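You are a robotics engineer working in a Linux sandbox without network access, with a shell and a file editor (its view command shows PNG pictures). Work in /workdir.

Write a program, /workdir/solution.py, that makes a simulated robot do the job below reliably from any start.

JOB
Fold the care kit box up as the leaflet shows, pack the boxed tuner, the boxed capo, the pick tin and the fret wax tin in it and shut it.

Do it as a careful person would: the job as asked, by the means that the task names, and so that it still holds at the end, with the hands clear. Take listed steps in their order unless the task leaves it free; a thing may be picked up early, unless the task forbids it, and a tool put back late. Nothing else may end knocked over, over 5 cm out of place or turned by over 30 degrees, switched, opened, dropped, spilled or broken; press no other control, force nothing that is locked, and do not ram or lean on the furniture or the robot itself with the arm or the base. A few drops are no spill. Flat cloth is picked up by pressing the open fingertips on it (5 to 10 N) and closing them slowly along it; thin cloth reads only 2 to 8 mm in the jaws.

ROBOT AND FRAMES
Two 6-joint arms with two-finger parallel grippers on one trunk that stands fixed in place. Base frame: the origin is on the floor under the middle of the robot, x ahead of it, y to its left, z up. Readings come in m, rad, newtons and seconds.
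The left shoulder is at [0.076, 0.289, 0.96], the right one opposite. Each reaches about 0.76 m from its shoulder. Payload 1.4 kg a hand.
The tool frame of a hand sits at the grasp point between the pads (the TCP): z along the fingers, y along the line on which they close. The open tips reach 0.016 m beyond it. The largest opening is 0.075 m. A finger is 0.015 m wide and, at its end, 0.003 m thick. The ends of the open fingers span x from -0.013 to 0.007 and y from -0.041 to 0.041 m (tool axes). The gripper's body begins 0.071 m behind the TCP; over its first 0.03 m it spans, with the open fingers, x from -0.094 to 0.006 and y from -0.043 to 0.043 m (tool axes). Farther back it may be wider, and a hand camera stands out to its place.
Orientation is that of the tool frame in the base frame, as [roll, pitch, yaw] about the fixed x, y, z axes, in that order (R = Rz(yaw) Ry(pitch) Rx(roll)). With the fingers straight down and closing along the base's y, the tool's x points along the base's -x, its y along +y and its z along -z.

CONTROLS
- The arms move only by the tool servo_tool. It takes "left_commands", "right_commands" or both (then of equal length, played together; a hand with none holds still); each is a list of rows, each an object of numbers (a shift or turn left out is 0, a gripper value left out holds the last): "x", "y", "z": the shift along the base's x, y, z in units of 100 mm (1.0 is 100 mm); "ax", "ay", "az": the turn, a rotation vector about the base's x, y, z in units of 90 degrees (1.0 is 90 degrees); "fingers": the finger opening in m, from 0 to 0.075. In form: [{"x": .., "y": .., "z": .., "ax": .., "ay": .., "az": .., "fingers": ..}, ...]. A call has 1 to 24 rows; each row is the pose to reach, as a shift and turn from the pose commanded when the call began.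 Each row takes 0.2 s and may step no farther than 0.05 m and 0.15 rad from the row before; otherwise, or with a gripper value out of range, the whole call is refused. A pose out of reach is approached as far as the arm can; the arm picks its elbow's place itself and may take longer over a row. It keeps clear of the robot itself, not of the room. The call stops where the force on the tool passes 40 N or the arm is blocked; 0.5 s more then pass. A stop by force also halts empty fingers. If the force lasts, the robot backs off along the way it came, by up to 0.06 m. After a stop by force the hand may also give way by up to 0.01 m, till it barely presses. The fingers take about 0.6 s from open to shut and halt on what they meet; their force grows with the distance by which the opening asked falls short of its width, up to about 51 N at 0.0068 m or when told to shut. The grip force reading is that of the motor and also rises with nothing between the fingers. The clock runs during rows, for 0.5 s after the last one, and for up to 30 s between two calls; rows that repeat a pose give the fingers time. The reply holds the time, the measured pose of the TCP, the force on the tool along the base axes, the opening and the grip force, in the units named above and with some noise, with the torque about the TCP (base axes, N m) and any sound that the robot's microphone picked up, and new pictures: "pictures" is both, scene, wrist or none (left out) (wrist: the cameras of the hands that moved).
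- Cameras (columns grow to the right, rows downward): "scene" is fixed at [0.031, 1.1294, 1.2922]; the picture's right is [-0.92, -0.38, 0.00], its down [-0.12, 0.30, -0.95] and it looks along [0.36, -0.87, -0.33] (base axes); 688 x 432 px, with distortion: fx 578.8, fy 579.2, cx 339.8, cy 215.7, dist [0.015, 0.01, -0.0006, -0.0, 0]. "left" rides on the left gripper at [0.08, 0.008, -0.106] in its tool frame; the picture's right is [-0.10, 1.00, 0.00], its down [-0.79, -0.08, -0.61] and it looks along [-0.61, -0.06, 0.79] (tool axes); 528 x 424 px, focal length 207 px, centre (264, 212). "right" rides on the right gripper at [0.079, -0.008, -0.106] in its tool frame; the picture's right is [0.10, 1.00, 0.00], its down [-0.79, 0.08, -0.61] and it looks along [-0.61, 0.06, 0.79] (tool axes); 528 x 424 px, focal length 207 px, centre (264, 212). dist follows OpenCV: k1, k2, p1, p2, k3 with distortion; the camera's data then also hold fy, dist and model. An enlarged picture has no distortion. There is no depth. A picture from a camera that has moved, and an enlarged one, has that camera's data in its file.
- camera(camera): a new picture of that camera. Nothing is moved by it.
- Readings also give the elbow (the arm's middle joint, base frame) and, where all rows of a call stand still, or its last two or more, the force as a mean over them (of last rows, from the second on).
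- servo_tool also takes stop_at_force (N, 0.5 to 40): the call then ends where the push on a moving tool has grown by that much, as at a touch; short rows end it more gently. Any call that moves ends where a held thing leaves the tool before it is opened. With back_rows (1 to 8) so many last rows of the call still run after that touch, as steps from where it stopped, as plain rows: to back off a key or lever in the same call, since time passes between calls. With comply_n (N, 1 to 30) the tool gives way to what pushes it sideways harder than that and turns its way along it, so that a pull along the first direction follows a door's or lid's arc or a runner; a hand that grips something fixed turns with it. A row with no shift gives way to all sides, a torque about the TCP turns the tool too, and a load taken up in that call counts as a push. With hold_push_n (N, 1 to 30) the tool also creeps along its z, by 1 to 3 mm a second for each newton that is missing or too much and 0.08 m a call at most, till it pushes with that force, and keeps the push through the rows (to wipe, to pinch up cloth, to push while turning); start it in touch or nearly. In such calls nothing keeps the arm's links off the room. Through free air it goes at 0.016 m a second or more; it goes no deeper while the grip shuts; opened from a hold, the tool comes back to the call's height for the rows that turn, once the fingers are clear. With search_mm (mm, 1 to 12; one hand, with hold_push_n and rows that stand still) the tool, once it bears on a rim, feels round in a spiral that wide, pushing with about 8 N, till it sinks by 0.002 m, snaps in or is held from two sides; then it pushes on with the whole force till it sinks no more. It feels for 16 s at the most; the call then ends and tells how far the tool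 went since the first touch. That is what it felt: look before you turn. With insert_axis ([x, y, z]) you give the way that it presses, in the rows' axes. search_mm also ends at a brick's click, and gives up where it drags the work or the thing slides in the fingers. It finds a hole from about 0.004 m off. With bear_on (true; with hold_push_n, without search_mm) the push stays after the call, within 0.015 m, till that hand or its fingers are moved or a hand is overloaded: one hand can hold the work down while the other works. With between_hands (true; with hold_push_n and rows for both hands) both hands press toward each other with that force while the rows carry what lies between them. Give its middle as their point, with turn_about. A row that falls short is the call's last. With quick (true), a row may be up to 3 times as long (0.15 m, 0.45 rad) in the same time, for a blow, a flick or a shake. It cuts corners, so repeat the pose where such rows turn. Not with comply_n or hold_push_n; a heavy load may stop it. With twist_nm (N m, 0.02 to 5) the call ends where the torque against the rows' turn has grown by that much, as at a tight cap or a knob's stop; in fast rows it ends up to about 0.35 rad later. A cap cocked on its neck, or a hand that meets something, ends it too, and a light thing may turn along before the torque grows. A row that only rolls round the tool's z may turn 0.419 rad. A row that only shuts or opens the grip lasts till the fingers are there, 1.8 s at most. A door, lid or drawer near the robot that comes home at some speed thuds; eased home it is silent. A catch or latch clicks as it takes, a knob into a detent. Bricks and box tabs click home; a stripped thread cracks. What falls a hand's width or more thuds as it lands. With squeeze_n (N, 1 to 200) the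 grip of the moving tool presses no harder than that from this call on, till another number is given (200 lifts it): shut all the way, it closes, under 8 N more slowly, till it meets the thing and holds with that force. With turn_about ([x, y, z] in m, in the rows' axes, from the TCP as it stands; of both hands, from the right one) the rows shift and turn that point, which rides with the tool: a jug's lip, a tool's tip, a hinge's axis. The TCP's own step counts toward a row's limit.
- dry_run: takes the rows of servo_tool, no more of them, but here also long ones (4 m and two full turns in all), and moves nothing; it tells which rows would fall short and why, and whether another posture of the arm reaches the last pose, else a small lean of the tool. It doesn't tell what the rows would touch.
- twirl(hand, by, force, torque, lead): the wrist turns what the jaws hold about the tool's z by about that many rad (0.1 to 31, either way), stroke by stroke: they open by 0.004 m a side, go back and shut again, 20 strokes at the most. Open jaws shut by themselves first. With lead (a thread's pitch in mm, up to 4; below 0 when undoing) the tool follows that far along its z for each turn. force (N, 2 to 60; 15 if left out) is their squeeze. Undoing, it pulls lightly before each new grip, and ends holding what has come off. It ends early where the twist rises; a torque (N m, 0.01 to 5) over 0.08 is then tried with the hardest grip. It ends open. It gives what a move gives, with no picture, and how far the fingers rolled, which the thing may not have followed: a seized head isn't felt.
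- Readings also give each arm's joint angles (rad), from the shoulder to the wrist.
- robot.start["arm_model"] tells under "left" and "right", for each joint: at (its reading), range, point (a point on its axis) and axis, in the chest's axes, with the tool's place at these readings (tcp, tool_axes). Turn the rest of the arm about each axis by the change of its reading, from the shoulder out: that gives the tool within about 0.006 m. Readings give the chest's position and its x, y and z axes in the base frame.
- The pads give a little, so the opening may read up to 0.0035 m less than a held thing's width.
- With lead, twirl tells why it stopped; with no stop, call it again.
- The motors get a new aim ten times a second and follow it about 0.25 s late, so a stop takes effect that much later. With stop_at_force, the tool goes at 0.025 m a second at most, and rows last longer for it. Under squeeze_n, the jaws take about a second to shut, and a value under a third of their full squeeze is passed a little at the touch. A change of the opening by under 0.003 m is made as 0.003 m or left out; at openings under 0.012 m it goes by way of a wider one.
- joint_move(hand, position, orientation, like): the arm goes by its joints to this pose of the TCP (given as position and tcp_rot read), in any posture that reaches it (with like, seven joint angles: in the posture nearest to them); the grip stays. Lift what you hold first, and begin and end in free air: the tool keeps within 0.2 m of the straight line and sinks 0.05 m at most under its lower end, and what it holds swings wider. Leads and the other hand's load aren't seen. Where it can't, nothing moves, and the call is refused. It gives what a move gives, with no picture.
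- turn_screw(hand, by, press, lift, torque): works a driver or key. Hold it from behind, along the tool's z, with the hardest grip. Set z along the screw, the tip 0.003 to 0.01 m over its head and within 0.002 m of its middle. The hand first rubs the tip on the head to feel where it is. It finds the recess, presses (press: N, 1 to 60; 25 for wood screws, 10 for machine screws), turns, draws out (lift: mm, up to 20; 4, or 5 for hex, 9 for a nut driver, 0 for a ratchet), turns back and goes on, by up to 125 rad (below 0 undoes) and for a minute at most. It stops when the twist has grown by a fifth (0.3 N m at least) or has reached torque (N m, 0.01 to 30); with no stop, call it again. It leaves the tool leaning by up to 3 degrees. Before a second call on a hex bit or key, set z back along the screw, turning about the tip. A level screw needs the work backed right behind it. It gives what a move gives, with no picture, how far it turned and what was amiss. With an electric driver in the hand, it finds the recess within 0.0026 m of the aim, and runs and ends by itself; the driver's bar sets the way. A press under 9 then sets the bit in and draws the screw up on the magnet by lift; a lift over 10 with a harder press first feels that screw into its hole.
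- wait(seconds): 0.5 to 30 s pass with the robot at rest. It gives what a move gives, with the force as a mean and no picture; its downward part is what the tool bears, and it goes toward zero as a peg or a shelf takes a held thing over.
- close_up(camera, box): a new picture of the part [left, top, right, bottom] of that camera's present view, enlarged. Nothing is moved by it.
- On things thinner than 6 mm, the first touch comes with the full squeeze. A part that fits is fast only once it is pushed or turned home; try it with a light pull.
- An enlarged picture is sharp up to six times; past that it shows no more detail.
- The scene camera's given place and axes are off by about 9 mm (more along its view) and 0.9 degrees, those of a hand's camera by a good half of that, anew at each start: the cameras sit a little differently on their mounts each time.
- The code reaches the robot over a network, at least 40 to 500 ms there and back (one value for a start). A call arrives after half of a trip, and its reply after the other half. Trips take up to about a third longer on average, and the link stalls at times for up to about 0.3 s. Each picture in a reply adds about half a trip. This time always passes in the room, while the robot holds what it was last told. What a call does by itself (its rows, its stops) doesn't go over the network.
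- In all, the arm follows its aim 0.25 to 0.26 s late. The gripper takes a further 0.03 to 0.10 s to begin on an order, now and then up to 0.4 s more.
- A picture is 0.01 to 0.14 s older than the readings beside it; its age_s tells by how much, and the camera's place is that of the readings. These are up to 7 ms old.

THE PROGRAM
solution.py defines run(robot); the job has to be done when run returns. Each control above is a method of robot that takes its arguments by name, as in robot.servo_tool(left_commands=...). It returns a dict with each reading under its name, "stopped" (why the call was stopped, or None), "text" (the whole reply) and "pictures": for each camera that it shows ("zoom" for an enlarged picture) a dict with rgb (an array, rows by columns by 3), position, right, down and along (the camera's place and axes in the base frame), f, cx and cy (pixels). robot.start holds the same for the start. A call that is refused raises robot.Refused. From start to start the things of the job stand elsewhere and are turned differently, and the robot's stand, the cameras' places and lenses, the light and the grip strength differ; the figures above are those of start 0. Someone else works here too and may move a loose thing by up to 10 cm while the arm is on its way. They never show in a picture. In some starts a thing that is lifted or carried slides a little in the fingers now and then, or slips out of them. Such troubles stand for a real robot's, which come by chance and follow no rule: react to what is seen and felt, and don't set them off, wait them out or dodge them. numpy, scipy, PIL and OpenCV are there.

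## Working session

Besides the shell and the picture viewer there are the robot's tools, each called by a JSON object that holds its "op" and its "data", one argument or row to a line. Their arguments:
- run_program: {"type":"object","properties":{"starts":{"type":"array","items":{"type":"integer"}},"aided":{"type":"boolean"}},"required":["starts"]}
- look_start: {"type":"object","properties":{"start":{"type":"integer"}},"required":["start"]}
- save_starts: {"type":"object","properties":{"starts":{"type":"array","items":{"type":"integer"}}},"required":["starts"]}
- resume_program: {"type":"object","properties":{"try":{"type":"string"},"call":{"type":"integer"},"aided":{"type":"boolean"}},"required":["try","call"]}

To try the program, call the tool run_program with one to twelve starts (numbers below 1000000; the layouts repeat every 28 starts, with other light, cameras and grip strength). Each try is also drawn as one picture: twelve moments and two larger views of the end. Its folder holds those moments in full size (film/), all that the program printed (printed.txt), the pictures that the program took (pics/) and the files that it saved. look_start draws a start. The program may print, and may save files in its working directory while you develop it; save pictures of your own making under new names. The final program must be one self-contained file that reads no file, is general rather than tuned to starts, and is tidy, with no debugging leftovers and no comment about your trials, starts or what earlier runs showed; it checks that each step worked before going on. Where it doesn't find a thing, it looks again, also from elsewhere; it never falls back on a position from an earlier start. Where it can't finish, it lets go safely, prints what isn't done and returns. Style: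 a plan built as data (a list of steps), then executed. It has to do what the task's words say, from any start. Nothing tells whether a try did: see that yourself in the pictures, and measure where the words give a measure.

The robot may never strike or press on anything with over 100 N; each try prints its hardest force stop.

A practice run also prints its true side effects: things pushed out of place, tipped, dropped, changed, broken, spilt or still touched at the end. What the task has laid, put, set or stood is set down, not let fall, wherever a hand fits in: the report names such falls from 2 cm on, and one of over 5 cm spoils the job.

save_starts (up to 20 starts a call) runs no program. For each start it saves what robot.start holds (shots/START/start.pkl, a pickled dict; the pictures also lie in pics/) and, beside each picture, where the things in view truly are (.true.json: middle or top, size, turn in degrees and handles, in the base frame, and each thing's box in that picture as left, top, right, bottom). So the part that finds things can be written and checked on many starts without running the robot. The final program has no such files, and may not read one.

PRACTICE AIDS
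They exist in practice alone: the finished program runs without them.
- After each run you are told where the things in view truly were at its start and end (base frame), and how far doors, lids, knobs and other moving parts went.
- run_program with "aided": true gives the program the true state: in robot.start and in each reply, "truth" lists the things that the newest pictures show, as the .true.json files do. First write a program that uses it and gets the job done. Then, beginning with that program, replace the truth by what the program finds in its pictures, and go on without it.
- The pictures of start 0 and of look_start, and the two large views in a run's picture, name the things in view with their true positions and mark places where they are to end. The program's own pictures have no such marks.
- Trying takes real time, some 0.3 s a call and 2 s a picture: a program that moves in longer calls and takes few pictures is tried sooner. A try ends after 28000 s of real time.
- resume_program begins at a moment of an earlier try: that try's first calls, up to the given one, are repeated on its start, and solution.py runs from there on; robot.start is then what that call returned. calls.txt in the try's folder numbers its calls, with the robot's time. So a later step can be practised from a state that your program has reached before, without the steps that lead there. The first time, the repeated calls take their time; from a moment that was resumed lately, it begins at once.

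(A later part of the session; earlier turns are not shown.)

```bash
cd /workdir && cat src/g_pack.py src/h_plan.py; cat mk sm lg; cat dev/dbg.py
```

```text
SLOTS={'boxed tuner':(-37,26),'boxed capo':(37,28),'pick tin':(-35,-34),'fret wax tin':(35,-34)}
PAD=vec(-0.004,0,TIP-0.007)
Load=namedtuple('Load','hand solid good origin grasp')
Grip=namedtuple('Grip','cost hand goal width pitch across')
def grip_axes(yaw,lean,tilt=0):
    """The hand's axes with the jaws' line turned by yaw and tilted, and the wrist leaning about that line."""
    return turn(Z,yaw)@turn(X,tilt)@turn(Y,lean)@DOWN
def holding(job,h,point,R,opening):
    """The goal that has a point between the pads, drawn back as far as the fingers must be to stay off the ground."""
    goal=Goal(point-R@PAD,R,opening,at=PAD); balls=arm_balls(h,goal)[0][:2*len(FINGER)+len(PALM)]
    floor=job.board.level(balls[:,:3],0.004)+2*HALF*PANELS['base'].covers((balls[:,:3]-job.t)@job.R)
    return goal.backed(max(0,0.0025-np.min(balls[:,2]-balls[:,3]-floor))/-R[2,2])
def fits(job,h,goal,good,room=0.002):
    """Whether a hand can come down to a goal at a good, and go up again, without touching anything else."""
    frames=job.frames()
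    for g in(goal,goal.raised(0.025),goal.raised(0.065)):
        balls,margin=arm_balls(h,g)
        if job.slack(balls,margin,good)<0 or card_gap(balls[balls[:,2]>BOARD_Z+0.009],frames)<room: return False
    return True
def grips(job,good,hands=SIDE):
    """Ways to take a good: with its width between the jaws, how far the fingers pitch from its down, and which axis is across."""
    normal=good.R[:,2]*np.sign(good.R[2,2]+1e-9); lines=[]
    if not good.round: lines=[(good.R[:,k],k) for k in(0,1)]
    elif normal[2]>0.5: lines=[(unit(np.cross(normal,turn(Z,a)@X)),1) for a in range(0,180,15)]
    else: lines=[(unit(np.cross(normal,Z)),1)]
    for (line,k),sign in itertools.product(lines,(1,-1)):
        line=line*sign; slope=np.degrees(np.arcsin(line[2])); width=2*good.half[k]
        if abs(slope)>35: continue
        for h,lean,lack in itertools.product(hands,(0,-12,12,-24,24,-36,34),(0,-9,9,-18,18)):
            R=grip_axes(heading(line)-90,lean,slope+lack)
            if inverse(h,good.p-R@PAD+Z*0.065,R)[1]<0.12: continue
            pitch=np.degrees(np.arctan2(normal@R[:,0],-normal@R[:,2]))
            cost=abs(lean)/4+abs(slope)/2+lack**2/12+25*(width>0.055)+abs(inverse(h,good.p,R)[0][5])*2+abs(good.p[1]-0.3*SIDE[h])*30
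            yield Grip(cost,h,Goal(good.p-R@PAD,R,OPEN),width,pitch,k)
def usable_grip(job,good,grip):
    """The grip with the widest opening that has room at the good; None if none has."""
    for spare in(0.026,0.012):
        goal=holding(job,grip.hand,good.p,grip.goal.R,min(OPEN,grip.width+spare))
        if goal.gap(grip.goal)[0]<0.008 and fits(job,grip.hand,goal,good): return grip._replace(goal=goal)
    return None
def put_downs(job,good,grip,spot,yaws):
    """Ways to set a gripped good down flat at a spot, with the jaws' line at one of the yaws: cost and goal."""
    found=[]
    for yaw,lack in itertools.product(yaws,(0,-11,11,-22,22)):
        lean=(grip.pitch+90)%180-90+lack
        for lean in(lean,lean-180*np.sign(lean)):
            if -40<lean<36:
                R=grip_axes(yaw,lean); point=spot+Z*(good.half[2]+good.radius*sin(abs(lack)))
                found.append((abs(lean)/4+lack**2/6+abs(inverse(grip.hand,point,R)[0][5])*2,point,R))
    for cost,point,R in sorted(found,key=lambda f:f[0]):
        goal=Goal(point-R@(grip.goal.R.T@(good.p-grip.goal.p)),R,grip.width+0.008,at=PAD)
        if fits(job,grip.hand,goal,good): return cost,goal
    return None
def best_carry(job,good,places,hands=SIDE):
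    """The cheapest grip and goal for taking a good to one of the places (cost, spot, axes of the spot or None)."""
    best=None
    for grip in sorted(grips(job,good,hands),key=lambda g:g.cost):
        if best and grip.cost>best[0]-places[0][0]: break
        grip=usable_grip(job,good,grip)
        for price,spot,yaw in places if grip else():
            if best and grip.cost+price>best[0]: break
            yaws=range(0,360,30) if yaw is None or good.round else [yaw+90*(1-grip.across)+half for half in(0,180)]
            found=put_downs(job,good,grip,spot,yaws)
            if found and (not best or grip.cost+price+found[0]<best[0]): best=(grip.cost+price+found[0],grip,found[1],spot)
    return best
def carry(job,good,places):
    """Picks a good up and sets it down at one of the places."""
    rig=job.rig; hands=SIDE
    for _ in range(5):
        plan=best_carry(job,good,places(),hands) or best_carry(job,good,places())
        if not plan: raise Trouble(f'no hand can move the {good.name}')
        _,grip,down,spot=plan; h=grip.hand; hands=[h]; above=grip.goal.raised(0.055).but(opening=OPEN); before,points=good.p,good.points()
        if not job.spot(job.view_from(h,above),good,before): job.seek(good)
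        elif cdist(points,good.points()).min(1).max()<0.012: break
    else: raise Trouble(f'the {good.name} does not stay in its place')
    same=min(grips(job,good,hands),key=lambda g:g.goal.gap(grip.goal)[1])
    at=holding(job,h,good.p,grip.goal.R if good.round else same.goal.R,grip.goal.opening)
    rig.move(**{h:[at.raised(0.04),at.raised(0.008)]},step=0.02); rig.settle(h); rig.move(**{h:at},step=0.01,hold=0)
    closed=at.but(opening=0.0); rig.move(**{h:closed},squeeze=22,hold=4)
    def held(): return -0.007<rig.opening(h)-grip.width<0.005
    if not held():
        rig.move(**{h:[at,at,at.raised(0.06)]},squeeze=200)
        raise Trouble(f'the {good.name} is not between the fingers')
    job.load=Load(h,(good.points()-at.p)@at.R,good,good.p,at); good.p=None; rig.carrying=True; down=down.but(opening=0.0)
    try:
        job.travel(h,down.raised(0.012))
        if not held(): raise Trouble(f'the {good.name} has slipped out of the fingers')
        rig.settle(h); rig.move(**{h:down},step=0.006,hold=2)
    except Trouble:
        if not held(): job.load=None; good.p=vec(*rig.pose(h)[0][:2],BOARD_Z+good.half[2])
        raise
    finally: rig.carrying=False
    job.load=None; good.p=spot+Z*good.half[2]; good.R=turn(Z,heading(down.R[:,1])-90*grip.across); free=down.but(opening=grip.width+0.008)
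    rig.move(**{h:[free]*4+[free.raised(0.065)]},step=0.015,squeeze=200,hold=0)
    if not job.spot(job.view_from(h,free.raised(0.07).but(opening=OPEN)),good,good.p): job.seek(good)
def put_back(job):
    """Sets the held good down again where it was taken."""
    rig=job.rig; h,_,good,p,goal=job.load
    job.travel(h,goal.but(opening=0.0).raised(0.01)); rig.move(**{h:goal.but(opening=0.0)},step=0.006)
    job.load=None; good.p=p; rig.move(**{h:[goal]*4+[goal.raised(0.06)]},squeeze=200)
def work_gap(job,points):
    """How far points lie from the ground that the blank and the fingers take up at its present place and its stations."""
    ground=np.concatenate([corners((-0.15,0.15),(-0.35,0.235),[0])@turn(Z,yaw).T+(x,y,0) for x,y,yaw in(job.place,station(job,'out'),station(job,'home'))])
    bounds=ConvexHull(ground[:,:2]).equations
    return np.max(points[...,:2]@bounds[:,:2].T+bounds[:,2],-1)
def free_spots(job,good):
    """Level spots in easy reach and out of the way, the nearest first."""
    board=job.board; spots=corners(np.arange(0.28,0.52,0.02),np.arange(-0.6,0.61,0.015),[0]); beyond=board.beyond(spots); x,y,_=board.local(spots).T
    ok=((beyond<-good.radius-0.004)|(beyond>good.radius+0.02))&(np.abs(x)<0.14)&(np.abs(y)<0.5)&(work_gap(job,spots)>good.radius+0.008)
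    for other in job.lying(good): ok&=np.linalg.norm(spots[:,:2]-other.p[:2],axis=1)>good.radius+other.radius+0.03
    spots[:,2]=board.level(spots); costs=np.linalg.norm(spots-good.p,axis=1)*60+np.hypot(spots[:,0]-0.36,np.abs(spots[:,1])-0.33)*80
    order=[k for k in np.argsort(costs) if ok[k]]
    return [(costs[k],spots[k],None) for k in order[:24:3]]
def clear_way(job):
    """Sets aside the goods that lie where the blank and the fingers have to go."""
    def in_the_way(): return sorted((good for good in job.lying() if work_gap(job,good.points()).min()<0),key=lambda good:-work_gap(job,good.p))
    for good in in_the_way(): carry(job,good,lambda:free_spots(job,good))
    return not in_the_way()
def is_packed(job,good):
    if good.p is None or abs(good.R[2,2])<0.95: return False
    x,y,_=((good.points()-job.t)@job.R*1000).T; slot=job.at(*SLOTS[good.name])
    return np.abs(x).max()<75 and -64<y.min() and y.max()<57 and np.linalg.norm((good.p-slot)[:2])<0.009
def pack(job,name):
    """Puts a good in its place in the box, by way of a nearer spot where no one grip will do."""
    good=job.goods[name]
    if is_packed(job,good): return True
    def places(): return [(0,job.at(*SLOTS[name]),job.place[2])]+[(25+cost/4,spot,yaw) for cost,spot,yaw in free_spots(job,good)]
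    if good.p is None: job.seek(good)
    carry(job,good,places)
    return is_packed(job,good)
def check_packing(job):
    """Looks into the box for all four goods, and packs again any that is not in its place."""
    view=job.glance(job.at(0,0,10),0.13,[])
    for good in job.goods.values():
        if not (view and job.spot(view,good,good.p)): job.seek(good)
    astray=[good for good in job.goods.values() if not is_packed(job,good)]
    for good in astray: pack(job,good.name)
    return not astray
Step=namedtuple('Step','what action arguments tries')
PLAN=[Step('find the blank',find_blank,(),3),
      Step('find the goods',find_goods,(),3),
      Step('clear the way',clear_way,(),5),
      Step('slide the blank out',slide,('out',),4),
      Step('start the inner wall',pry,('I',),7),
      Step('start the near side',pry,('N',),7),
      Step('fold the near side up',fold_over,('N',),4),
      Step('slide the blank home',slide,('home',),4),
      Step('start the far side',pry,('F',),7),
      Step('fold the far side up',fold_over,('F',),4),
      Step('fold the far front ear in',fold_ear,('FF',),4),
      Step('fold the near front ear in',fold_ear,('NF',),4),
      Step('fold the far back ear in',fold_ear,('FB',),4),
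      Step('fold the near back ear in',fold_ear,('NB',),4),
      Step('stand the far side up',set_upright,('F',),3),
      Step('stand the near side up',set_upright,('N',),3),
      Step('roll the front wall over',roll_front,(),5),
      Step('slide the box out',slide,('out',),4),
      Step('start the near wing',pry,('NW',),7),
      Step('fold the near wing up',fold_over,('NW',),4),
      Step('slide the box home',slide,('home',),4),
      Step('start the far wing',pry,('FW',),7),
      Step('fold the far wing up',fold_over,('FW',),4),
      Step('start the lid flap',pry,('LF',),7),
      Step('fold the lid flap up',fold_over,('LF',),4),
      Step('start the back wall',start_back,(),4),
      Step('raise the back wall',raise_back,(),4),
      *(Step(f'pack the {name}',pack,(name,),7) for name in SLOTS),
      Step('check the packing',check_packing,(),4),
      Step('shut the lid',shut,(),4)]
def let_go(job):
    """Sets down what is held, takes the load off the card, and draws both hands back."""
    rig=job.rig
    if job.load: put_back(job)
    for h in SIDE:
        here=Goal(*rig.pose(h),min(OPEN,rig.opening(h)+0.01)); away=here.backed(0.02).raised(np.clip(0.86-here.p[2],0,0.06))
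        if here.p[2]<0.95 and inverse(h,away.p,away.R)[1]>0.03: rig.move(**{h:[here,here,here.backed(0.02),away]},step=0.015,squeeze=200)
    job.park(*SIDE)
def carry_out(job,step):
    """Tries a step till its check passes; after a trouble the hands let go and the box is looked at anew."""
    troubled=False
    for _ in range(step.tries):
        try:
            if troubled:
                let_go(job)
                if job.board: job.inspect()
            troubled=False
            if step.action(job,*step.arguments): return True
        except (Trouble,job.rig.robot.Refused) as trouble:
            print(f'{step.what}: {trouble}'); troubled=True
    return False
def run(robot):
    job=Job(robot); left=list(itertools.dropwhile(lambda step:carry_out(job,step),PLAN))
    try: let_go(job)
    except (Trouble,robot.Refused) as trouble: print(f'the hands are not clear: {trouble}')
    print('Not done: '+', '.join(step.what for step in left) if left else 'The box is folded, packed and shut.')
#!/bin/bash
# mk "python line" [try step[:extra python]]...: build the development solution.py; with try and step, the program's state before that step is put in
cd /workdir; cat src/*.py dev/dbg.py > solution.py; echo "$1" >> solution.py; shift
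if [ -n "$1" ]; then python3 - "$@" >> solution.py <<'P'
import sys,glob,pickle,base64,zlib
out=[]
for t,k in zip(sys.argv[1::2],sys.argv[2::2]):
    k,_,extra=k.partition(':'); f=glob.glob(f'runs/{t}*/mark_{k}.z')[0]; b=open(f,'rb').read()
    sys.stderr.write(f"resume {f.split('/')[1]} call {pickle.loads(zlib.decompress(b))['n']}\n"); out.append((base64.b64encode(b).decode(),extra))
print('RESUME=',repr(out))
P
fi
#!/bin/bash
# sm RUN : one line per step
python3 - $1 <<'P'
import sys,glob,re
for d in sorted(glob.glob(f'/workdir/runs/{sys.argv[1]}*')):
    print('==',d.split('/')[-1],end=''); 
    for l in open(d+'/log.txt'):
        l=l.rstrip()
        if l.startswith('    #') or ' confirm [' in l or ('spot' in l and 'False' in l): continue
        if re.match(r'\d+ \w',l): print(' |'+l.split()[0]+':',end='')
        elif ' measure ' in l:
            w=l.split(); e=re.search(r'\[(.*?)\]',l).group(1); big=max(abs(int(x)) for x in e.split(','))>4
            print(' '+('' if w[2]=='True' else 'NOFIT ')+(f'[{e}]'.replace(' ','') if big else '')+(','.join(x for x in w if '=' in x) or '.')+('!@'+w[0] if 'WRONG' in l or big else ''),end='')
        elif ' spot ' in l:
            m=re.findall(r'\[(.*?)\]',l); e=max(abs(float(x)) for x in m[2].split()) if len(m)>2 else 0
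            print(' s'+(f'({l.split()[0]} err {e:.0f})' if e>7 else ''),end='')
        else: print(' <'+l.strip()[:110]+'>',end='')
    print()
P
#!/bin/bash
# lg RUN [from step] : the log without the calls
for d in /workdir/runs/$1*; do echo "== $(basename $d)"; grep -v '^    #' $d/log.txt | grep -v ' confirm \[' | grep -v 'spot .* False' | cut -c1-150; done
import json,pickle,base64,sys,zlib,time,traceback
np.set_printoptions(precision=4,suppress=True,linewidth=200)
SHORT={'care kit box':'box','right front ear':'NF','left front ear':'FF','right back ear':'NB','left back ear':'FB','right side':'N','left side':'F','front wall':'W','wall top':'T','inner wall':'I','back wall':'B','lid':'L','lid flap':'LF','right lid wing':'NW','left lid wing':'FW'}
def truth(r): return {SHORT.get(t['name'][13:],SHORT.get(t['name'],t['name'])):t for t in r.get('truth',[])}
CHEAT=False; STOP=None; LOG=open('log.txt','w')
def log(*a): print(*a,file=LOG,flush=True)
class Spy:
    def __init__(s,robot): s.r=robot; s.start=robot.start; s.Refused=robot.Refused; s.n=0; s.T=truth(robot.start); s.all=dict(s.T); s.top=0
    def __getattr__(s,k):
        def call(**a):
            r=getattr(s.r,k)(**a); s.n+=1; T=truth(r)
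            if T: s.T=T; s.all.update(T)
            if 'left_contact_force' in r:
                F=[np.round(r[h+'_contact_force']).astype(int).tolist() for h in SIDE]
                log('    #',s.n,k[:5],*[f"{h[0]}{len(a[h+'_commands'])} {(np.array(r[h+'_position'])*1000).round().astype(int).tolist()} F{f} o{r[h+'_opening']*1000:.0f}" for h,f in zip(SIDE,F) if h+'_commands' in a],r.get('stopped') or '',r.get('heard',''))
            for key in r:
                if key not in s.start and key not in('stopped','text','pictures','truth') and not any(w in key for w in('joints allow','mean force','taken','stop')): log('  >>',s.n,key,str(r[key])[:150])
            return r
        return call
def pack_view(v): return dict(h=v.arm.h,rgb=v.rgb,mount=vars(v.mount),bent=v.bent,opening=v.opening,other=v.other,x=v.arm.x,tint=v.arm.board_tint)
def draw(view,camera,frames):
    im=view.rgb[...,::-1].copy(); e=card_edges(camera,frames,view.hidden())
    for u in e.uv: cv2.circle(im,tuple(np.round(u).astype(int).tolist()),0,(255,0,255),-1)
    return im
class Dbg(Job):
    def __init__(s,robot):
        s.spy=Spy(robot); Job.__init__(s,s.spy); s.rig.job=s; s.first=0; s.off=None
        if 'RESUME' in globals():
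            d,extra=min(((pickle.loads(zlib.decompress(base64.b64decode(b))),e) for b,e in RESUME),key=lambda c:abs(c[0].get('clock',0)-robot.start['clock'])*('clock' in c[0])+sum(np.linalg.norm(c[0]['command'][h][0]-robot.start[h+'_position']) for h in SIDE)+0.3*np.linalg.norm(c[0]['job']['place'][:2]-truth(robot.start).get('box',{'centre':c[0]['job']['place']})['centre'][:2])); exec(extra,globals()); s.spy.n=d['n']; s.first=globals().get('FIRST',d['k']); vars(s).update(d['job']); s.rig.command=d['command']; s.rig.trim=d['trim']
            for h in SIDE: vars(s.rig.arms[h]).update(d['arms'][h]); s.rig.goal[h]=Goal(**d['goal'][h]); s.sights[h]=(Camera(**d['sights'][h][0]),d['sights'][h][1])
            for n,(p,R) in d['goods'].items(): s.goods[n].p,s.goods[n].R=p,R
            s.board=Board(*d['board']); s.put_box(*s.place)
    def mark(s,k):
        if not s.board: return
        d=dict(k=k,n=s.spy.n,clock=s.rig.reply['clock'],job=dict(place=s.place,angles=s.angles,off=s.off),command=s.rig.command,trim=s.rig.trim,arms={h:vars(s.rig.arms[h]) for h in SIDE},goal={h:vars(s.rig.goal[h]) for h in SIDE},
               sights={h:(vars(c),m) for h,(c,m) in s.sights.items()},goods={n:(g.p,g.R) for n,g in s.goods.items()},board=(*s.board.t[:2],s.board.yaw))
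        open(f'mark_{k}.z','wb').write(zlib.compress(pickle.dumps(d)))
    def local(s,p): return ((p-s.t)@s.R*1000-[0,0,1.5]).round(1)
    def box_error(s):
        b=s.spy.all.get('box')
        if not b: return None
        e=s.place-[*b['centre'][:2],b['yaw']%360-180]
        if s.off is None: s.off=e
        return ((e-s.off)*[1000,1000,1]).round().astype(int).tolist()
    def keep(s,kind,views,before,**more):
        pickle.dump(dict(kind=kind,views=[pack_view(v) for v in views],before=before,after=(s.place,dict(s.angles)),T=dict(s.spy.all),board=s.board and (*s.board.t[:2],s.board.yaw),goods={n:(g.p,g.R) for n,g in s.goods.items()},off=s.off,**more),open(f'keep_{s.spy.n:03d}_{kind}.pkl','wb'))
    def measure(s,views):
        names,guesses=s.doubt; before=(s.place,dict(s.angles)); t0=time.time(); ok=Job.measure(s,views); T=s.spy.all; s.keep('measure',views,before,names=names,guesses=guesses)
        wrong={n:T[n]['now'] for n in PANELS if n in T and abs(T[n]['now']-s.angles[n])>(6 if n not in('T','I') else 12)}
        log(' ',s.spy.n,'measure',ok,s.box_error(),*[f"{n}={s.angles[n]:.0f}"+(f"/{T[n]['now']:.0f}" if n in T else '') for n in PANELS if n in names or n in wrong],(s.place*[1000,1000,1]).round().tolist(),'WRONG'*bool(wrong))
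        cv2.imwrite(f'fit_{s.spy.n:03d}.jpg',np.hstack([draw(v,v.camera(),s.frames()) for v in views]))
        if CHEAT:
            s.angles.update(wrong)
            if not ok or np.abs(s.box_error()).max()>6: b=T['box']; s.put_box(*(s.off+[*b['centre'][:2],b['yaw']%360-180])); log('   pose cheated'); ok=True
        return ok
    def confirm(s,h):
        before=(s.place,dict(s.angles)); view=s.rig.view(h)
        try: Job.confirm(s,h); log(' ',s.spy.n,'confirm',((s.place-before[0])*[1000,1000,1]).round(1).tolist(),s.box_error())
        except Trouble:
            log(' ',s.spy.n,'confirm FAILED',s.box_error())
            if not CHEAT or np.abs(s.box_error()).max()>6: raise
        finally: s.keep('confirm',[view],before)
    def spot(s,view,good,near=None):
        before=good.p; ok=Job.spot(s,view,good,near); t=s.spy.all.get(good.name); s.keep('spot'+good.name[-5:].strip().replace(' ',''),[view],before,name=good.name,near=near)
        log(' ',s.spy.n,'spot',good.name,ok,*([(good.p*1000).round(),'box',s.local(good.p),f'tilt {np.degrees(np.arccos(abs(good.R[2,2]))):.0f}'] if ok else []),*([((good.p-t['centre'])*1000).round(),t['tilt']] if t and ok else []))
        return ok
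WATCH=None; real_move=Rig.move
def watched(s,step=0.035,hold=1,look=False,squeeze=None,**paths):
    if not WATCH or step>0.021 or look: return real_move(s,step,hold,look,squeeze,**paths)
    paths={h:g if isinstance(g,list) else [g] for h,g in paths.items()}; n=max(map(len,paths.values())); k=WATCH[1]; job=s.job
    for i in range(0,n,k):
        real_move(s,step,hold*(i+k>=n),False,squeeze,**{h:g[i:i+k] or g[-1:] for h,g in paths.items()})
        for h in paths:
            r=job.spy.camera(camera=h); cv2.imwrite(f'x_{job.spy.n:03d}.jpg',np.asarray(r['pictures'][h]['rgb'])[...,::-1]); T=job.spy.all; g=s.goal[h]; p,R=s.pose(h)
            log('   w',job.spy.n,h[0],*[f"{m}={T[m]['now']:.0f}" for m in WATCH[0].split() if m in T],'want',job.local(g.p+g.R@g.at).round(),'is',job.local(p+R@g.at).round(),np.round(s.reply[h+'_contact_force']),np.round(np.array(T['box']['centre'][:2])*1000))
Rig.move=watched; real_follow=Rig.follow; FWATCH=None
def followed(s,limit=20,within=0.003,loose=vec(0,0,0),**goals):
    ok=real_follow(s,limit,within,loose,**goals); job=s.job
    for h,g in goals.items():
        if FWATCH: r=job.spy.camera(camera=h); cv2.imwrite(f'x_{job.spy.n:03d}.jpg',np.asarray(r['pictures'][h]['rgb'])[...,::-1])
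        T=job.spy.all; p,R=s.pose(h)
        log('   f' if FWATCH or not ok else '    #f',job.spy.n,h[0],ok,*[f"{m}={T[m]['now']:.0f}" for m in (FWATCH or '').split() if m in T],'want',job.local(g.p+g.R@g.at).round(),'is',job.local(p+R@g.at).round(),np.round(s.reply[h+'_contact_force']),*([np.round(np.array(T['box']['centre'][:2])*1000),T['box']['yaw']] if FWATCH else []))
    return ok
Rig.follow=followed
real_carry_out=carry_out
def run(robot):
    job=Dbg(robot); t0=time.time(); out=[]
    for k,step in enumerate(PLAN):
        if k<job.first: continue
        job.mark(k)
        if k==STOP: break
        log(k,step.what,'call',job.spy.n,f'{time.time()-t0:.0f}s'); count=[0]
        def action(*a):
            count[0]+=1
            try: return step.action(*a)
            except Exception as e: log('  TROUBLE',job.spy.n,repr(e)); raise
        try: ok=real_carry_out(job,step._replace(action=action))
        except Exception: traceback.print_exc(); ok=False
        if count[0]>1: out.append(f'{step.what} x{count[0]}')
        if not ok: print('FAILED',k,step.what); break
    else: k+=1
    print('steps',k,'calls',job.spy.n,f'{time.time()-t0:.0f}s',out)
    try: let_go(job)
    except Exception as e: print('let go',e)
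def first_try(k,**patch):
    step=PLAN[k]; keep={n:globals()[n] for n in patch}; globals().update(patch)
    def action(*a):
        try: return step.action(*a)
        finally: globals().update(keep)
    PLAN[k]=step._replace(action=action)
```

```bash
cd /workdir && ./sm 089 | cut -c1-2500
```

```text
== 089_start1 |0: . |1: s(25 err 9) s(25 err 9) s s |2: s s s s |3: . . |4: I=12/9 I=27/24 |5: N=5/6 N=20/23 |6: N=83/80 |7: . . . .
== 089_start10 |0: . |1: s(25 err 11) s(25 err 9) s s |2: s(27 err 10) s(37 err 10) |3: . |4: I=15/17 I=29/31 |5: N=18/20 |6: N=83/79 |7: |8: F=16/21 F=30/34 |9: [5,0,0]F=77/79!@192 |10: F=68/70,FF=85/84 |11: N=77/73,NF=83/82 |12: F=62/64,FB=65/66 [5,0,0]F=68/69,FB=83/84!@253 |13: N=69/72,NB=81/82 |14: [6,-2,0]F=79/80!@280 |15: N=80/79 |16: <>> 376 heard click, click> <TROUBLE 376 Trouble('stopped in row 2 (left hand): the arm was blocked (hand on something outside); the comman> W=90/90,I=99/102 |17: <f 392 r False want [  13. -214.   -0.] is [  17. -211.    4.] [-4.  0.  8.]> <f 392 l False want [25. 11. -0.] is [-17.  37.   1.] [-0.  4. 34.]> . <f 408 r False want [  13. -214.   -0.] is [  17. -211.    4.] [-4. -1.  9.]> <f 408 l False want [26. 10. -0.] is [-17.  39.   0.] [-6.  7. 35.]> . <f 424 r False want [  14. -214.   -0.] is [  18. -212.    5.] [-5. -1.  8.]> <f 424 l False want [25. 11. -0.] is [-15.  37.   1.] [-5.  7. 34.]> . <f 440 r False want [  16. -216.   -0.] is [  20. -212.    5.] [-1.  0.  7.]> <f 440 l False want [29.  9. -0.] is [-14.  38.   2.] [-7.  6. 31.]> .
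== 089_start2 |0: . |1: s s s s |2: s s s s |3: . |4: I=15/16 I=29/31 |5: N=16/18 N=25/28 |6: N=83/79 |7: . |8: F=17/20 |9: F=77/79 |10: F=67/69,FF=86/84 |11: N=75/73,NF=83/81 |12: F=64/64,FB=65/67 F=68/68,FB=81/84 |13: N=74/73,NB=84/84 |14: F=78/80 |15: N=81/80 |16: <TROUBLE 404 Trouble('stopped in row 2 (left hand): the arm was blocked (hand on something outside); the comman> W=52/53,I=89/79 <f 446 l False want [-20.  48.  33.] is [-23.  48.  41.] [ 3. -3. 33.]> W=51/52,I=81/81 <f 480 l False want [-20.  44.  40.] is [-19.  46.  45.] [ 2. -1. 28.]> W=52/52,I=80/79 <f 514 l False want [-20.  48.  33.] is [-22.  49.  42.] [ 2. -4. 32.]> W=52/52,I=80/79 <f 555 l False want [-20.  48.  33.] is [-25.  48.  41.] [ 1. -2. 29.]> W=51/52,I=78/81,NF=89/82!@561
== 089_start4 |0: . |1: s(25 err 11) s(25 err 9) s(25 err 10) s |2: s(27 err 12) s(37 err 9) s(39 err 10) s(49 err 11) |3: . |4: I=10/10 I=17/19 I=29/31 |5: N=7/9 N=23/24 |6: N=84/79 |7: . |8: F=14/16 F=26/30 |9: [6,0,1]F=69/72!@250 |10: [6,0,1]F=61/62,FF=87/84!@264 |11: N=74/74,NF=82/79 |12: F=56/57,FB=65/65 F=59/61,FB=82/83 |13: N=71/72,NB=84/84 |14: [6,0,1]F=71/73!@341 [6,0,0]F=71/73!@351 [6,0,1]F=71/73!@361
== 089_start5 |0: . |1: s(27 err 10) s(27 err 11) s s |2: s s s s |3: . |4: I=5/4 I=17/20 I=43/43 |5: N=19/20 |6: N=83/78 |7: . |8: [5,2,-1]F=18/20!@197 |9: [5,1,0]F=77/79!@221 |10: F=67/68,FF=82/84 |11: N=75/72,NF=83/83 |12: [5,2,0]F=66/69,FB=85/86!@271 |13: N=70/71,NB=84/86 |14: F=78/80 |15: N=79/79 |16: W=-1/0,I=36/42,F=77/70!@380 W=-0/0,I=36/42,F=74/64!@448 W=-0/-0,I=36/42 W=-1/-0,I=36/42 W=-0/-0,I=35/42
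== 089_start7 |0: . |1: s(25 err 8) s s s |2: s s s s |3: . |4: I=13/15 I=25/27 |5: N=16/17 N=25/26 |6: N=82/79 |7: . |8: F=18/20 |9: F=75/78 |10: [5,0,0]F=67/68,FF=87/85!@221 |11: N=75/74,NF=84/83 |12: [6,1,0]F=65/67,FB=86/85!@254 |13: N=73/72,NB=84/83 |14: F=77/78 |15: N=82/80 |16: <>> 381 heard click, click> W=90/89,I=99/96 |17: . |18: NW=17/20 |19: NW=93/91 |20: . |21: [1,-5,0]FW=25/26!@485 |22: FW=91/93 |23: [0,-5,0]LF=21/24!@531 |24: LF=62/64 |25: B=18/19 |26: B=43/43 |27: s s(602 err 13) s s s |28: s s |29: s s(642 err 9) |30: s s(655 err 10) s(658 err 13) s s |31: s(672 err 8) s s(672 err 53) s <TROUBLE 672 Trouble('no hand can move the boxed capo')> . s(683 err 8) s s(683 err 105) s <TROUBLE 683 Trouble('no hand can move the pick tin')> . s s s(692 err 122) s <TROUBLE 692 Trouble('no hand can move the pick tin')> . s s s(703 err 337) s s s s
== 089_start8 |0: . |1: s(27 err 13) s(27 err 13) s(27 err 18) s(27 err 20) |2: s(30 err 22) s(40 err 23) s(42 err 19) s(52 err 19) s(55 err 15) s(65 err 16) |3: . |4: I=15/15 I=29/31 |5: N=18/20 |6: N=83/79 |7: |8: F=12/18 F=25/32!@198 |9: [7,-3,0]F=76/78!@225 |10: [5,-2,-1]F=65/68,FF=83/84!@242 |11: N=78/74,NF=80/80 |12: [6,-3,-1]F=62/63,FB=68/66!@275 [5,-2,-1]F=65/67,FB=83/83!@294 |13: N=76/73,NB=85/85 |14: F=76/78 |15: N=79/80 |16: <>> 404 heard click, click> W=90/89,I=99/96 |17: . |18: NW=22/23 |19: NW=91/89 |20: . |21: [1,-6,0]FW=19/20!@512 |22: [0,-6,-1]FW=90/93!@539 |23: [0,-8,0]LF=23/24!@555 |24: [0,-6,0]LF=56/59!@581 |25: B=20/15,L=0/10!@598 |26: B=44/37,L=0/10!@617 |27: s(619 err 15) s(629 err 23) |28: s(631 err 17) s(641 err 23) |29: s(644 err 20) s(655 err 22) |30: s(658 err 23) s(669 err 18) |31: s(672 err 24) s(672 err 24) s(672 err 24) s(672 err 29) s(676 err 19) <TROUBLE 676 Trouble('no hand can move the fret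 wax tin')> B=44/37,L=0/10!@686 s(688 err 22) s(688 err 22) s(688 err 22) s(688 err 27) s(692 err 20) <TROUBLE 692 Trouble('no hand can move the fret wax tin')> B=44/37,L=0/10!@702 s(704 err 22) s(704 err 21) s(704 err 21) s(704 err 27) s(708 err 16) s(710 err 17) s(720 err 19) s(723 err 22) s(723 err 21) s(723 err 22) s(723 err 29) s(727 err 16) s(729 err 21) s(739 err 18)
== 089_start9 |0: <TROUBLE 7 Trouble('the left camera does not show the blank well')> <TROUBLE 21 Trouble('the left camera does not show the blank well')> <TROUBLE 33 Trouble('the left camera does not show the blank well')>
```

```bash
cd /workdir && ls runs/089_start9 runs/089_start9/pics | head -60; head -40 runs/089_start9/log.txt | cut -c1-200; cat mont.py
```

```text
runs/089_start9:
calls.txt
film
film.png
log.txt
pics
printed.txt
solution.py

runs/089_start9/pics:
000_left.json
000_left.png
000_right.json
000_right.png
000_scene.json
000_scene.png
002_left.json
002_left.png
004_left.json
004_left.png
005_left.json
005_left.png
007_left.json
007_left.png
008_left.json
008_left.png
010_left.json
010_left.png
017_left.json
017_left.png
018_right.json
018_right.png
021_left.json
021_left.png
022_left.json
022_left.png
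023_left.json
023_left.png
025_left.json
025_left.png
026_left.json
026_left.png
028_left.json
028_left.png
029_left.json
029_left.png
033_left.json
033_left.png
034_right.json
034_right.png
037_left.json
037_left.png
039_left.json
039_left.png
040_left.json
040_left.png
042_left.json
042_left.png
043_left.json
043_left.png
0 find the blank call 0 0s
    # 1 servo r16 [336, -422, 948] F[5, -1, 0] o75  
    # 2 servo l5 [445, 139, 920] F[-7, 3, -2] o75  
    # 3 servo l9 [489, -5, 854] F[-7, 6, -1] o75  
    # 4 servo l10 [513, 162, 852] F[-7, 0, 0] o75  
    # 5 servo l12 [420, 77, 840] F[-7, 4, 0] o75  
    # 6 servo l9 [580, 36, 845] F[-8, 6, 0] o75  
    # 7 servo l7 [512, 28, 870] F[-2, 1, -2] o75  
  TROUBLE 7 Trouble('the left camera does not show the blank well')
    # 8 servo l6 [511, 35, 885] F[0, -1, -3] o75  
    # 9 servo r6 [337, -422, 967] F[0, 0, -2] o75  
    # 10 servo l20 [340, 422, 947] F[4, 1, 0] o75  
    # 11 servo r6 [337, -422, 950] F[0, -1, 1] o75  
    # 14 servo l16 [338, 94, 999] F[-2, 2, -1] o75  
    # 15 servo l2 [338, 94, 999] F[-3, 1, 0] o75  
    # 16 servo l6 [446, 137, 921] F[-7, 3, -2] o75  
    # 17 servo l9 [483, 3, 853] F[2, -1, 2] o75  
    # 18 servo l10 [505, 169, 852] F[-4, -1, 1] o75  
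    # 19 servo l12 [411, 84, 840] F[0, 0, 1] o75  
    # 20 servo l9 [580, 37, 844] F[-2, 2, 1] o75  
    # 21 servo l7 [505, 36, 871] F[4, -3, -1] o75  
  TROUBLE 21 Trouble('the left camera does not show the blank well')
    # 22 servo l6 [503, 43, 886] F[2, 0, -2] o75  
    # 23 servo l20 [340, 423, 947] F[5, 1, 0] o75  
    # 26 servo l16 [338, 95, 1000] F[-4, 4, -2] o75  
    # 27 servo l2 [338, 95, 1000] F[-5, 2, -2] o75  
    # 28 servo l6 [445, 137, 919] F[2, 0, 2] o75  
    # 29 servo l9 [482, 3, 853] F[-6, 4, -1] o75  
    # 30 servo l10 [507, 170, 852] F[2, -1, 0] o75  
    # 31 servo l12 [412, 84, 841] F[-4, 1, 0] o75  
    # 32 servo l9 [580, 37, 844] F[2, -1, 2] o75  
    # 33 servo l7 [504, 36, 870] F[6, -5, -1] o75  
  TROUBLE 33 Trouble('the left camera does not show the blank well')
    # 34 servo l6 [503, 43, 885] F[3, -2, -1] o75  
    # 35 servo l20 [340, 422, 946] F[5, 1, 0] o75  
import sys
from PIL import Image, ImageDraw
def mont(files,cols,out='/tmp/m.png',scale=1.0):
    ims=[Image.open(f).convert('RGB') for f in files]
    if scale!=1: ims=[im.resize((int(im.width*scale),int(im.height*scale)),Image.LANCZOS) for im in ims]
    W=max(i.width for i in ims);H=max(i.height for i in ims)
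    rows=(len(ims)+cols-1)//cols
    m=Image.new('RGB',(W*cols,H*rows))
    d=ImageDraw.Draw(m)
    for i,im in enumerate(ims):
        m.paste(im,(i%cols*W,i//cols*H)); d.text((i%cols*W+3,i//cols*H+3),files[i].split('/')[-1],fill=(255,255,0))
    m.save(out)
if __name__=='__main__':
    mont(sys.argv[3:],int(sys.argv[1]),scale=float(sys.argv[2]))
```

```bash
cd /workdir && d=runs/089_start9/pics; python3 mont.py 3 0.9 $d/000_left.png $d/000_right.png $d/000_scene.png $d/002_left.png $d/004_left.png $d/005_left.png $d/007_left.png $d/008_left.png $d/010_left.png; head -20 runs/089_start9/calls.txt | cut -c1-200; ls shots | head -30
```

```text
1 4.9 s servo_tool
2 6.6 s servo_tool
3 9.3 s servo_tool
4 12.3 s servo_tool
5 15.6 s servo_tool
6 18.4 s servo_tool
7 20.9 s servo_tool
8 23.0 s servo_tool
9 24.9 s servo_tool
10 29.6 s servo_tool
11 31.5 s servo_tool
12 31.6 s camera
13 31.9 s camera
14 36.8 s servo_tool
15 37.9 s servo_tool
16 40.3 s servo_tool
17 43.0 s servo_tool
18 45.9 s servo_tool
19 49.2 s servo_tool
20 52.0 s servo_tool
0
1
10
11
12
13
2
3
4
5
6
7
8
9
```

View /tmp/m.png

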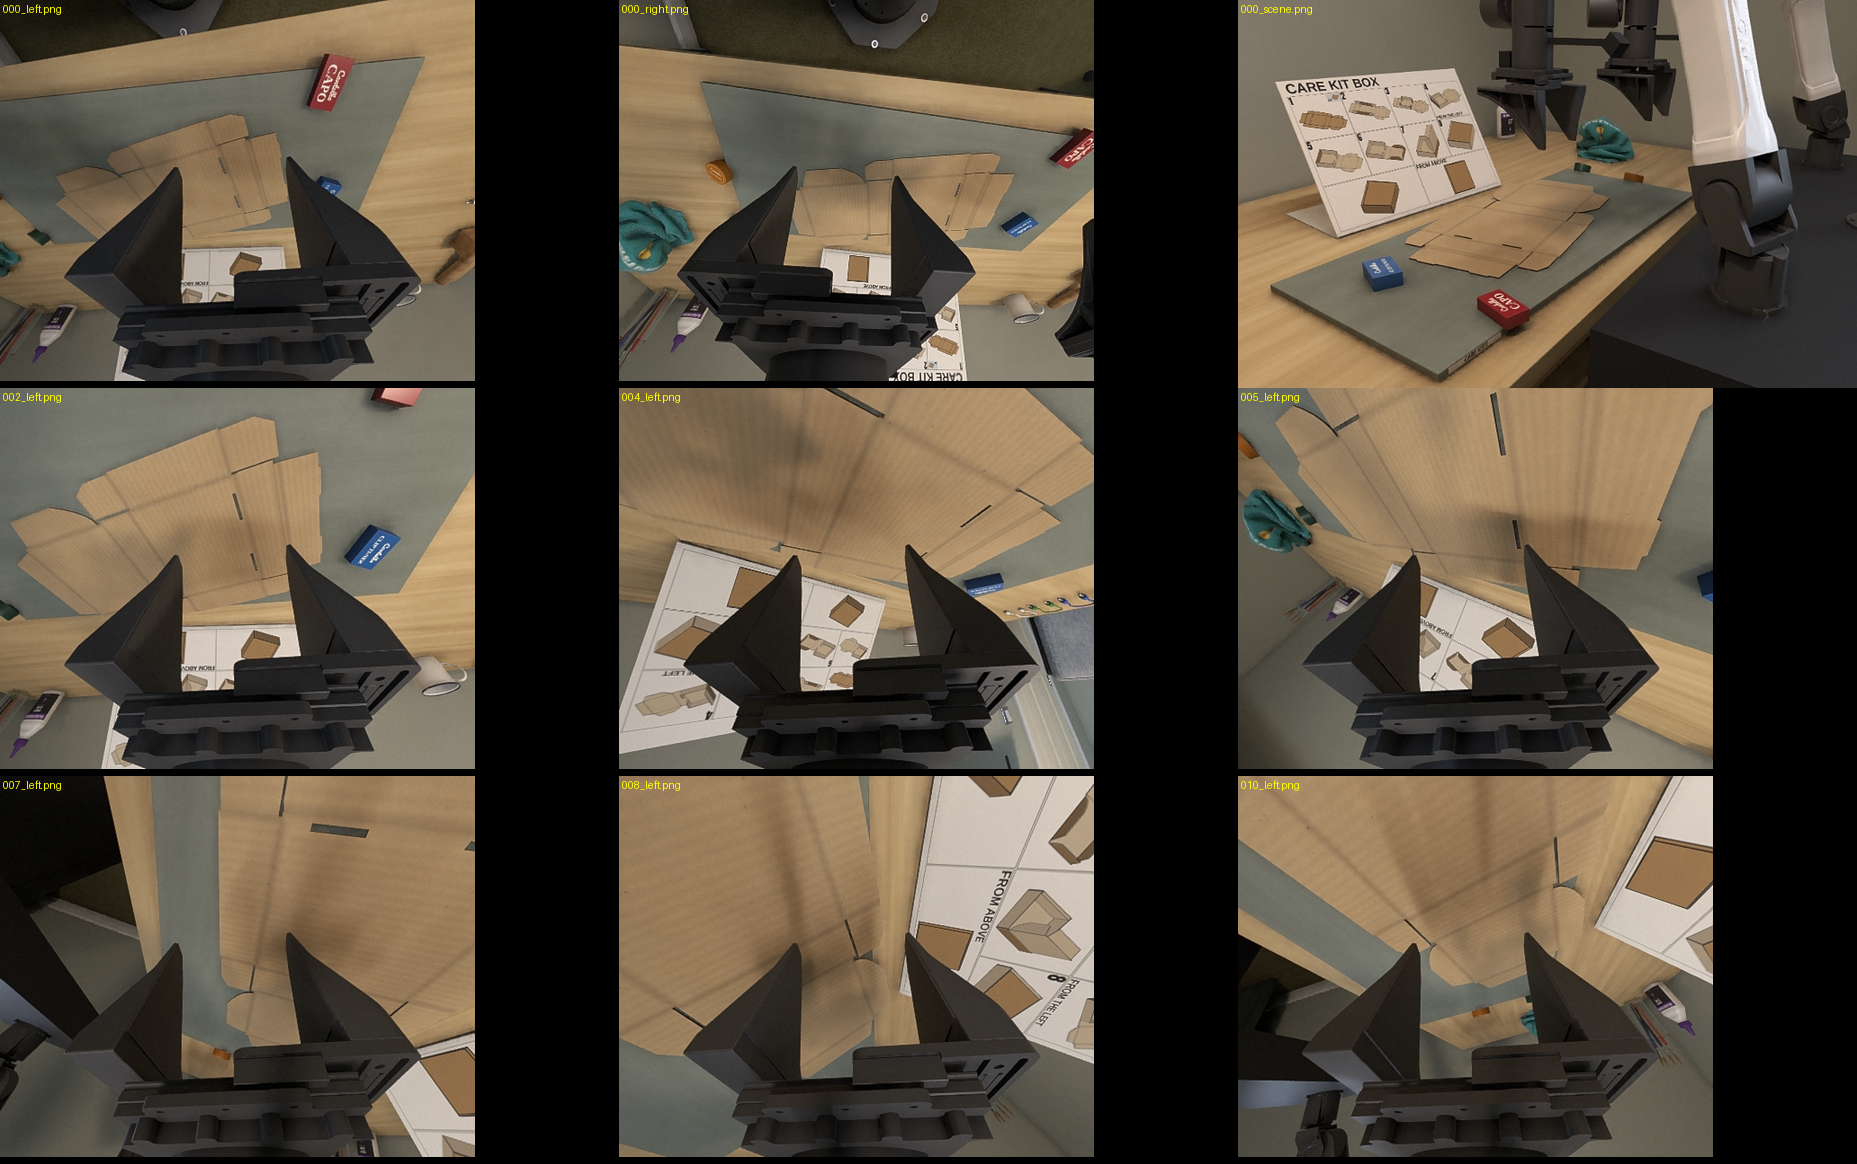

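```bash
cd /workdir && cat dev/off2.py; cat dev/fake.py | head -70; cat runs/089_start9/pics/004_left.json | head -c 900
```

```text
import pickle,glob,sys,time
exec(''.join(open(f).read() for f in sorted(glob.glob('/workdir/src/*.py'))))
np.set_printoptions(precision=4,suppress=True,linewidth=200)
def mkview(h,d):
    arm=Arm(h); arm.x=d['x']; m=d['mount']
    return View(arm,dict(rgb=d['rgb'],right=m['R'][:,0],down=m['R'][:,1],along=m['R'][:,2],position=m['t'],f=m['f'],cx=m['centre'][0]+0.5,cy=m['centre'][1]+0.5),(np.zeros(3),np.eye(3)),d['bent'],d['opening'],d['other'])
def load(s):
    D=pickle.load(open(f'/workdir/runs/069_start{s}/views.pkl','rb')); D['views']=[(tag,mkview(h,d),T) for tag,h,d,T in D['data']]; return D
def mont(ims,cols,scale=1,out='/tmp/m.png'):
    ims=[cv2.resize(i,None,fx=scale,fy=scale,interpolation=cv2.INTER_AREA if scale<1 else cv2.INTER_NEAREST) for i in ims]; H=max(i.shape[0] for i in ims); W=max(i.shape[1] for i in ims)
    M=np.zeros((H*((len(ims)+cols-1)//cols),W*cols,3),np.uint8)
    for k,i in enumerate(ims): M[k//cols*H:k//cols*H+i.shape[0],k%cols*W:k%cols*W+i.shape[1]]=i
    cv2.imwrite(out,M[...,::-1])
"""Kinematic dry run of the plan: python3 dev/fake.py START..."""
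exec(open('/workdir/dev/off2.py').read())
import json,traceback
class FakeRobot:
    class Refused(Exception): pass
    def __init__(s):
        s.pose={h:(vec(0.34,0.42*SIDE[h],0.95),DOWN) for h in SIDE}; s.o={h:OPEN for h in SIDE}; s.job=None; s.start=s.reply(); s.rows=0; s.log=[]
    def reply(s):
        r={'stopped':None,'text':'','pictures':{},'heard':'click'}
        for h,(p,R) in s.pose.items(): r.update({h+'_position':p,h+'_tcp_rot':Rotation.from_matrix(R).as_euler('xyz'),h+'_opening':s.o[h] or (s.job.width if s.job else 0),h+'_gripper_force':0,h+'_contact_force':[0,0,0]})
        return r
    def servo_tool(s,**a):
        start=dict(s.pose); n=max(len(a.get(h+'_commands',[])) for h in SIDE)
        for i in range(n):
            for h in SIDE:
                if h+'_commands' in a:
                    r=a[h+'_commands'][i]; p,R=start[h]
                    s.pose[h]=(p+vec(r['x'],r['y'],r['z'])/10,rot(vec(r['ax'],r['ay'],r['az'])*np.pi/2)@R); s.o[h]=r['fingers']
            s.log.append({h:Goal(*s.pose[h],s.o[h]) for h in SIDE}); s.rows+=1
        return s.reply()
    def wait(s,**a): return s.reply()
Rig.follow=lambda s,limit=0,within=0,loose=0,**g:(s.move(**g),1)[1]
Rig.view=lambda s,h:1
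Arm.aim=lambda s,p,R,f,at:(lambda q,m:(q,q,m))(*inverse(s.h,p,R))
Arm.pose=lambda s,b,x=None:chain(s.h,b)[:2]
Arm.bent=lambda s,q,c:q
D=load(3); SIGHTS={}
for _,v,_ in D['views']: v.other=(vec(0,0,5),DOWN,OPEN); SIGHTS[v.arm.h]=(v.on_tool(),v.hidden(6))
real_best=best_carry
def best_carry(job,good,places,hands=SIDE):
    b=real_best(job,good,places,hands)
    if b:
        job.width=b[1].width; job.note.add(f"{good.name[-5:]}:{b[1].hand[0]}c{b[0]:.0f}{'S' if places[0][2] is None else ''}")
    return b
class Fake(Job):
    width=0
    def measure(s,*a): s.expect(); return True
    def confirm(s,h): pass
    def seek(s,g): pass
    def spot(s,view,good,near=None): return True
    def route(s,h,goal):
        r=Job.route(s,h,goal); s.worst=min(s.worst,r[0]); return r
def layout(n):
    T={t['name']:t for f in glob.glob(f'/workdir/shots/{n}/pics/*.true.json') for t in json.load(open(f))['things']}
    T.setdefault('packing board',dict(centre=[0.482,0.126],yaw=-90)); return T
def dry(T,steps=None):
    r=FakeRobot(); j=Fake(r); r.job=j; j.sights=SIGHTS; b=T['care kit box']; j.put_box(*b['centre'][:2],b['yaw']%360-180); b=T['packing board']; j.board=Board(*b['centre'][:2],(b['yaw']+180)%180-90); t0=time.time(); out=[]; j.note=set()
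    for n,g in j.goods.items():
        t=T.get(n,dict(centre=j.board.t+[0.05,0.33*(1 if 'boxed' in n else -1)+0.04*('tuner' in n or 'pick' in n),0]+X*0.08*('pick' in n or 'tuner' in n),yaw=20)); g.R=turn(Z,t['yaw']); g.p=vec(*t['centre'])
        z,tip=list(j.board.rests(g.p,g.solid@g.R.T))[-1 if t.get('tilt') else 0]; g.p[2]=z; g.R=tip@g.R
    for k,step in enumerate(PLAN):
        if k<2 or (steps and k not in steps): continue
        j.worst=1; t1=time.time()
        try:
            for i in range(3):
                if step.action(j,*step.arguments): break
            else: out.append(f'{step.what}: check')
        except Trouble as e:
            out.append(f'{k} {step.what}: {e} @{traceback.extract_tb(e.__traceback__)[1].lineno}')
            if j.load: j.load.good.p=j.load.origin; j.load=None
            for h in SIDE: r.pose[h]=(parked(h).p,DOWN); j.rig.goal[h]=parked(h); j.rig.command[h]=r.pose[h]
            if step.action in(fold_over,fold_ear): j.angles[step.arguments[0]]=80
            if step.action is pry: j.angles[step.arguments[0]]=16
            if step.action is roll_front: j.angles.update(LOCKED)
        g=[1,1]
        for row in r.log:
            a,b=(arm_balls(h,row[h])[0] for h in SIDE); g=[min(g[0],ball_gap(a,b)),min(g[1],platform_gap(a),platform_gap(b))]
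        r.log=[]
        if g[0]<0.027 or g[1]<0.022 or j.worst<-0.003 or time.time()-t1>25: out.append(f'{k} {step.what}: arms {g[0]*1000:.0f} platform {g[1]*1000:.0f} route {j.worst*1000:.0f} {time.time()-t1:.0f}s')
    print(' home',station(j,'home').round(3),f'{time.time()-t0:.0f}s rows {r.rows}',sorted(j.note),*out,sep='\n     ' if out else ' ',flush=True)
{"position": [0.3911, -0.0697, 0.915], "right": [-0.5571, 0.8302, -0.0207], "down": [0.3652, 0.2673, 0.8917], "along": [0.7459, 0.4892, -0.452], "f": 206.8, "cx": 264.0, "cy": 212.0, "age_s": 0.027}
```

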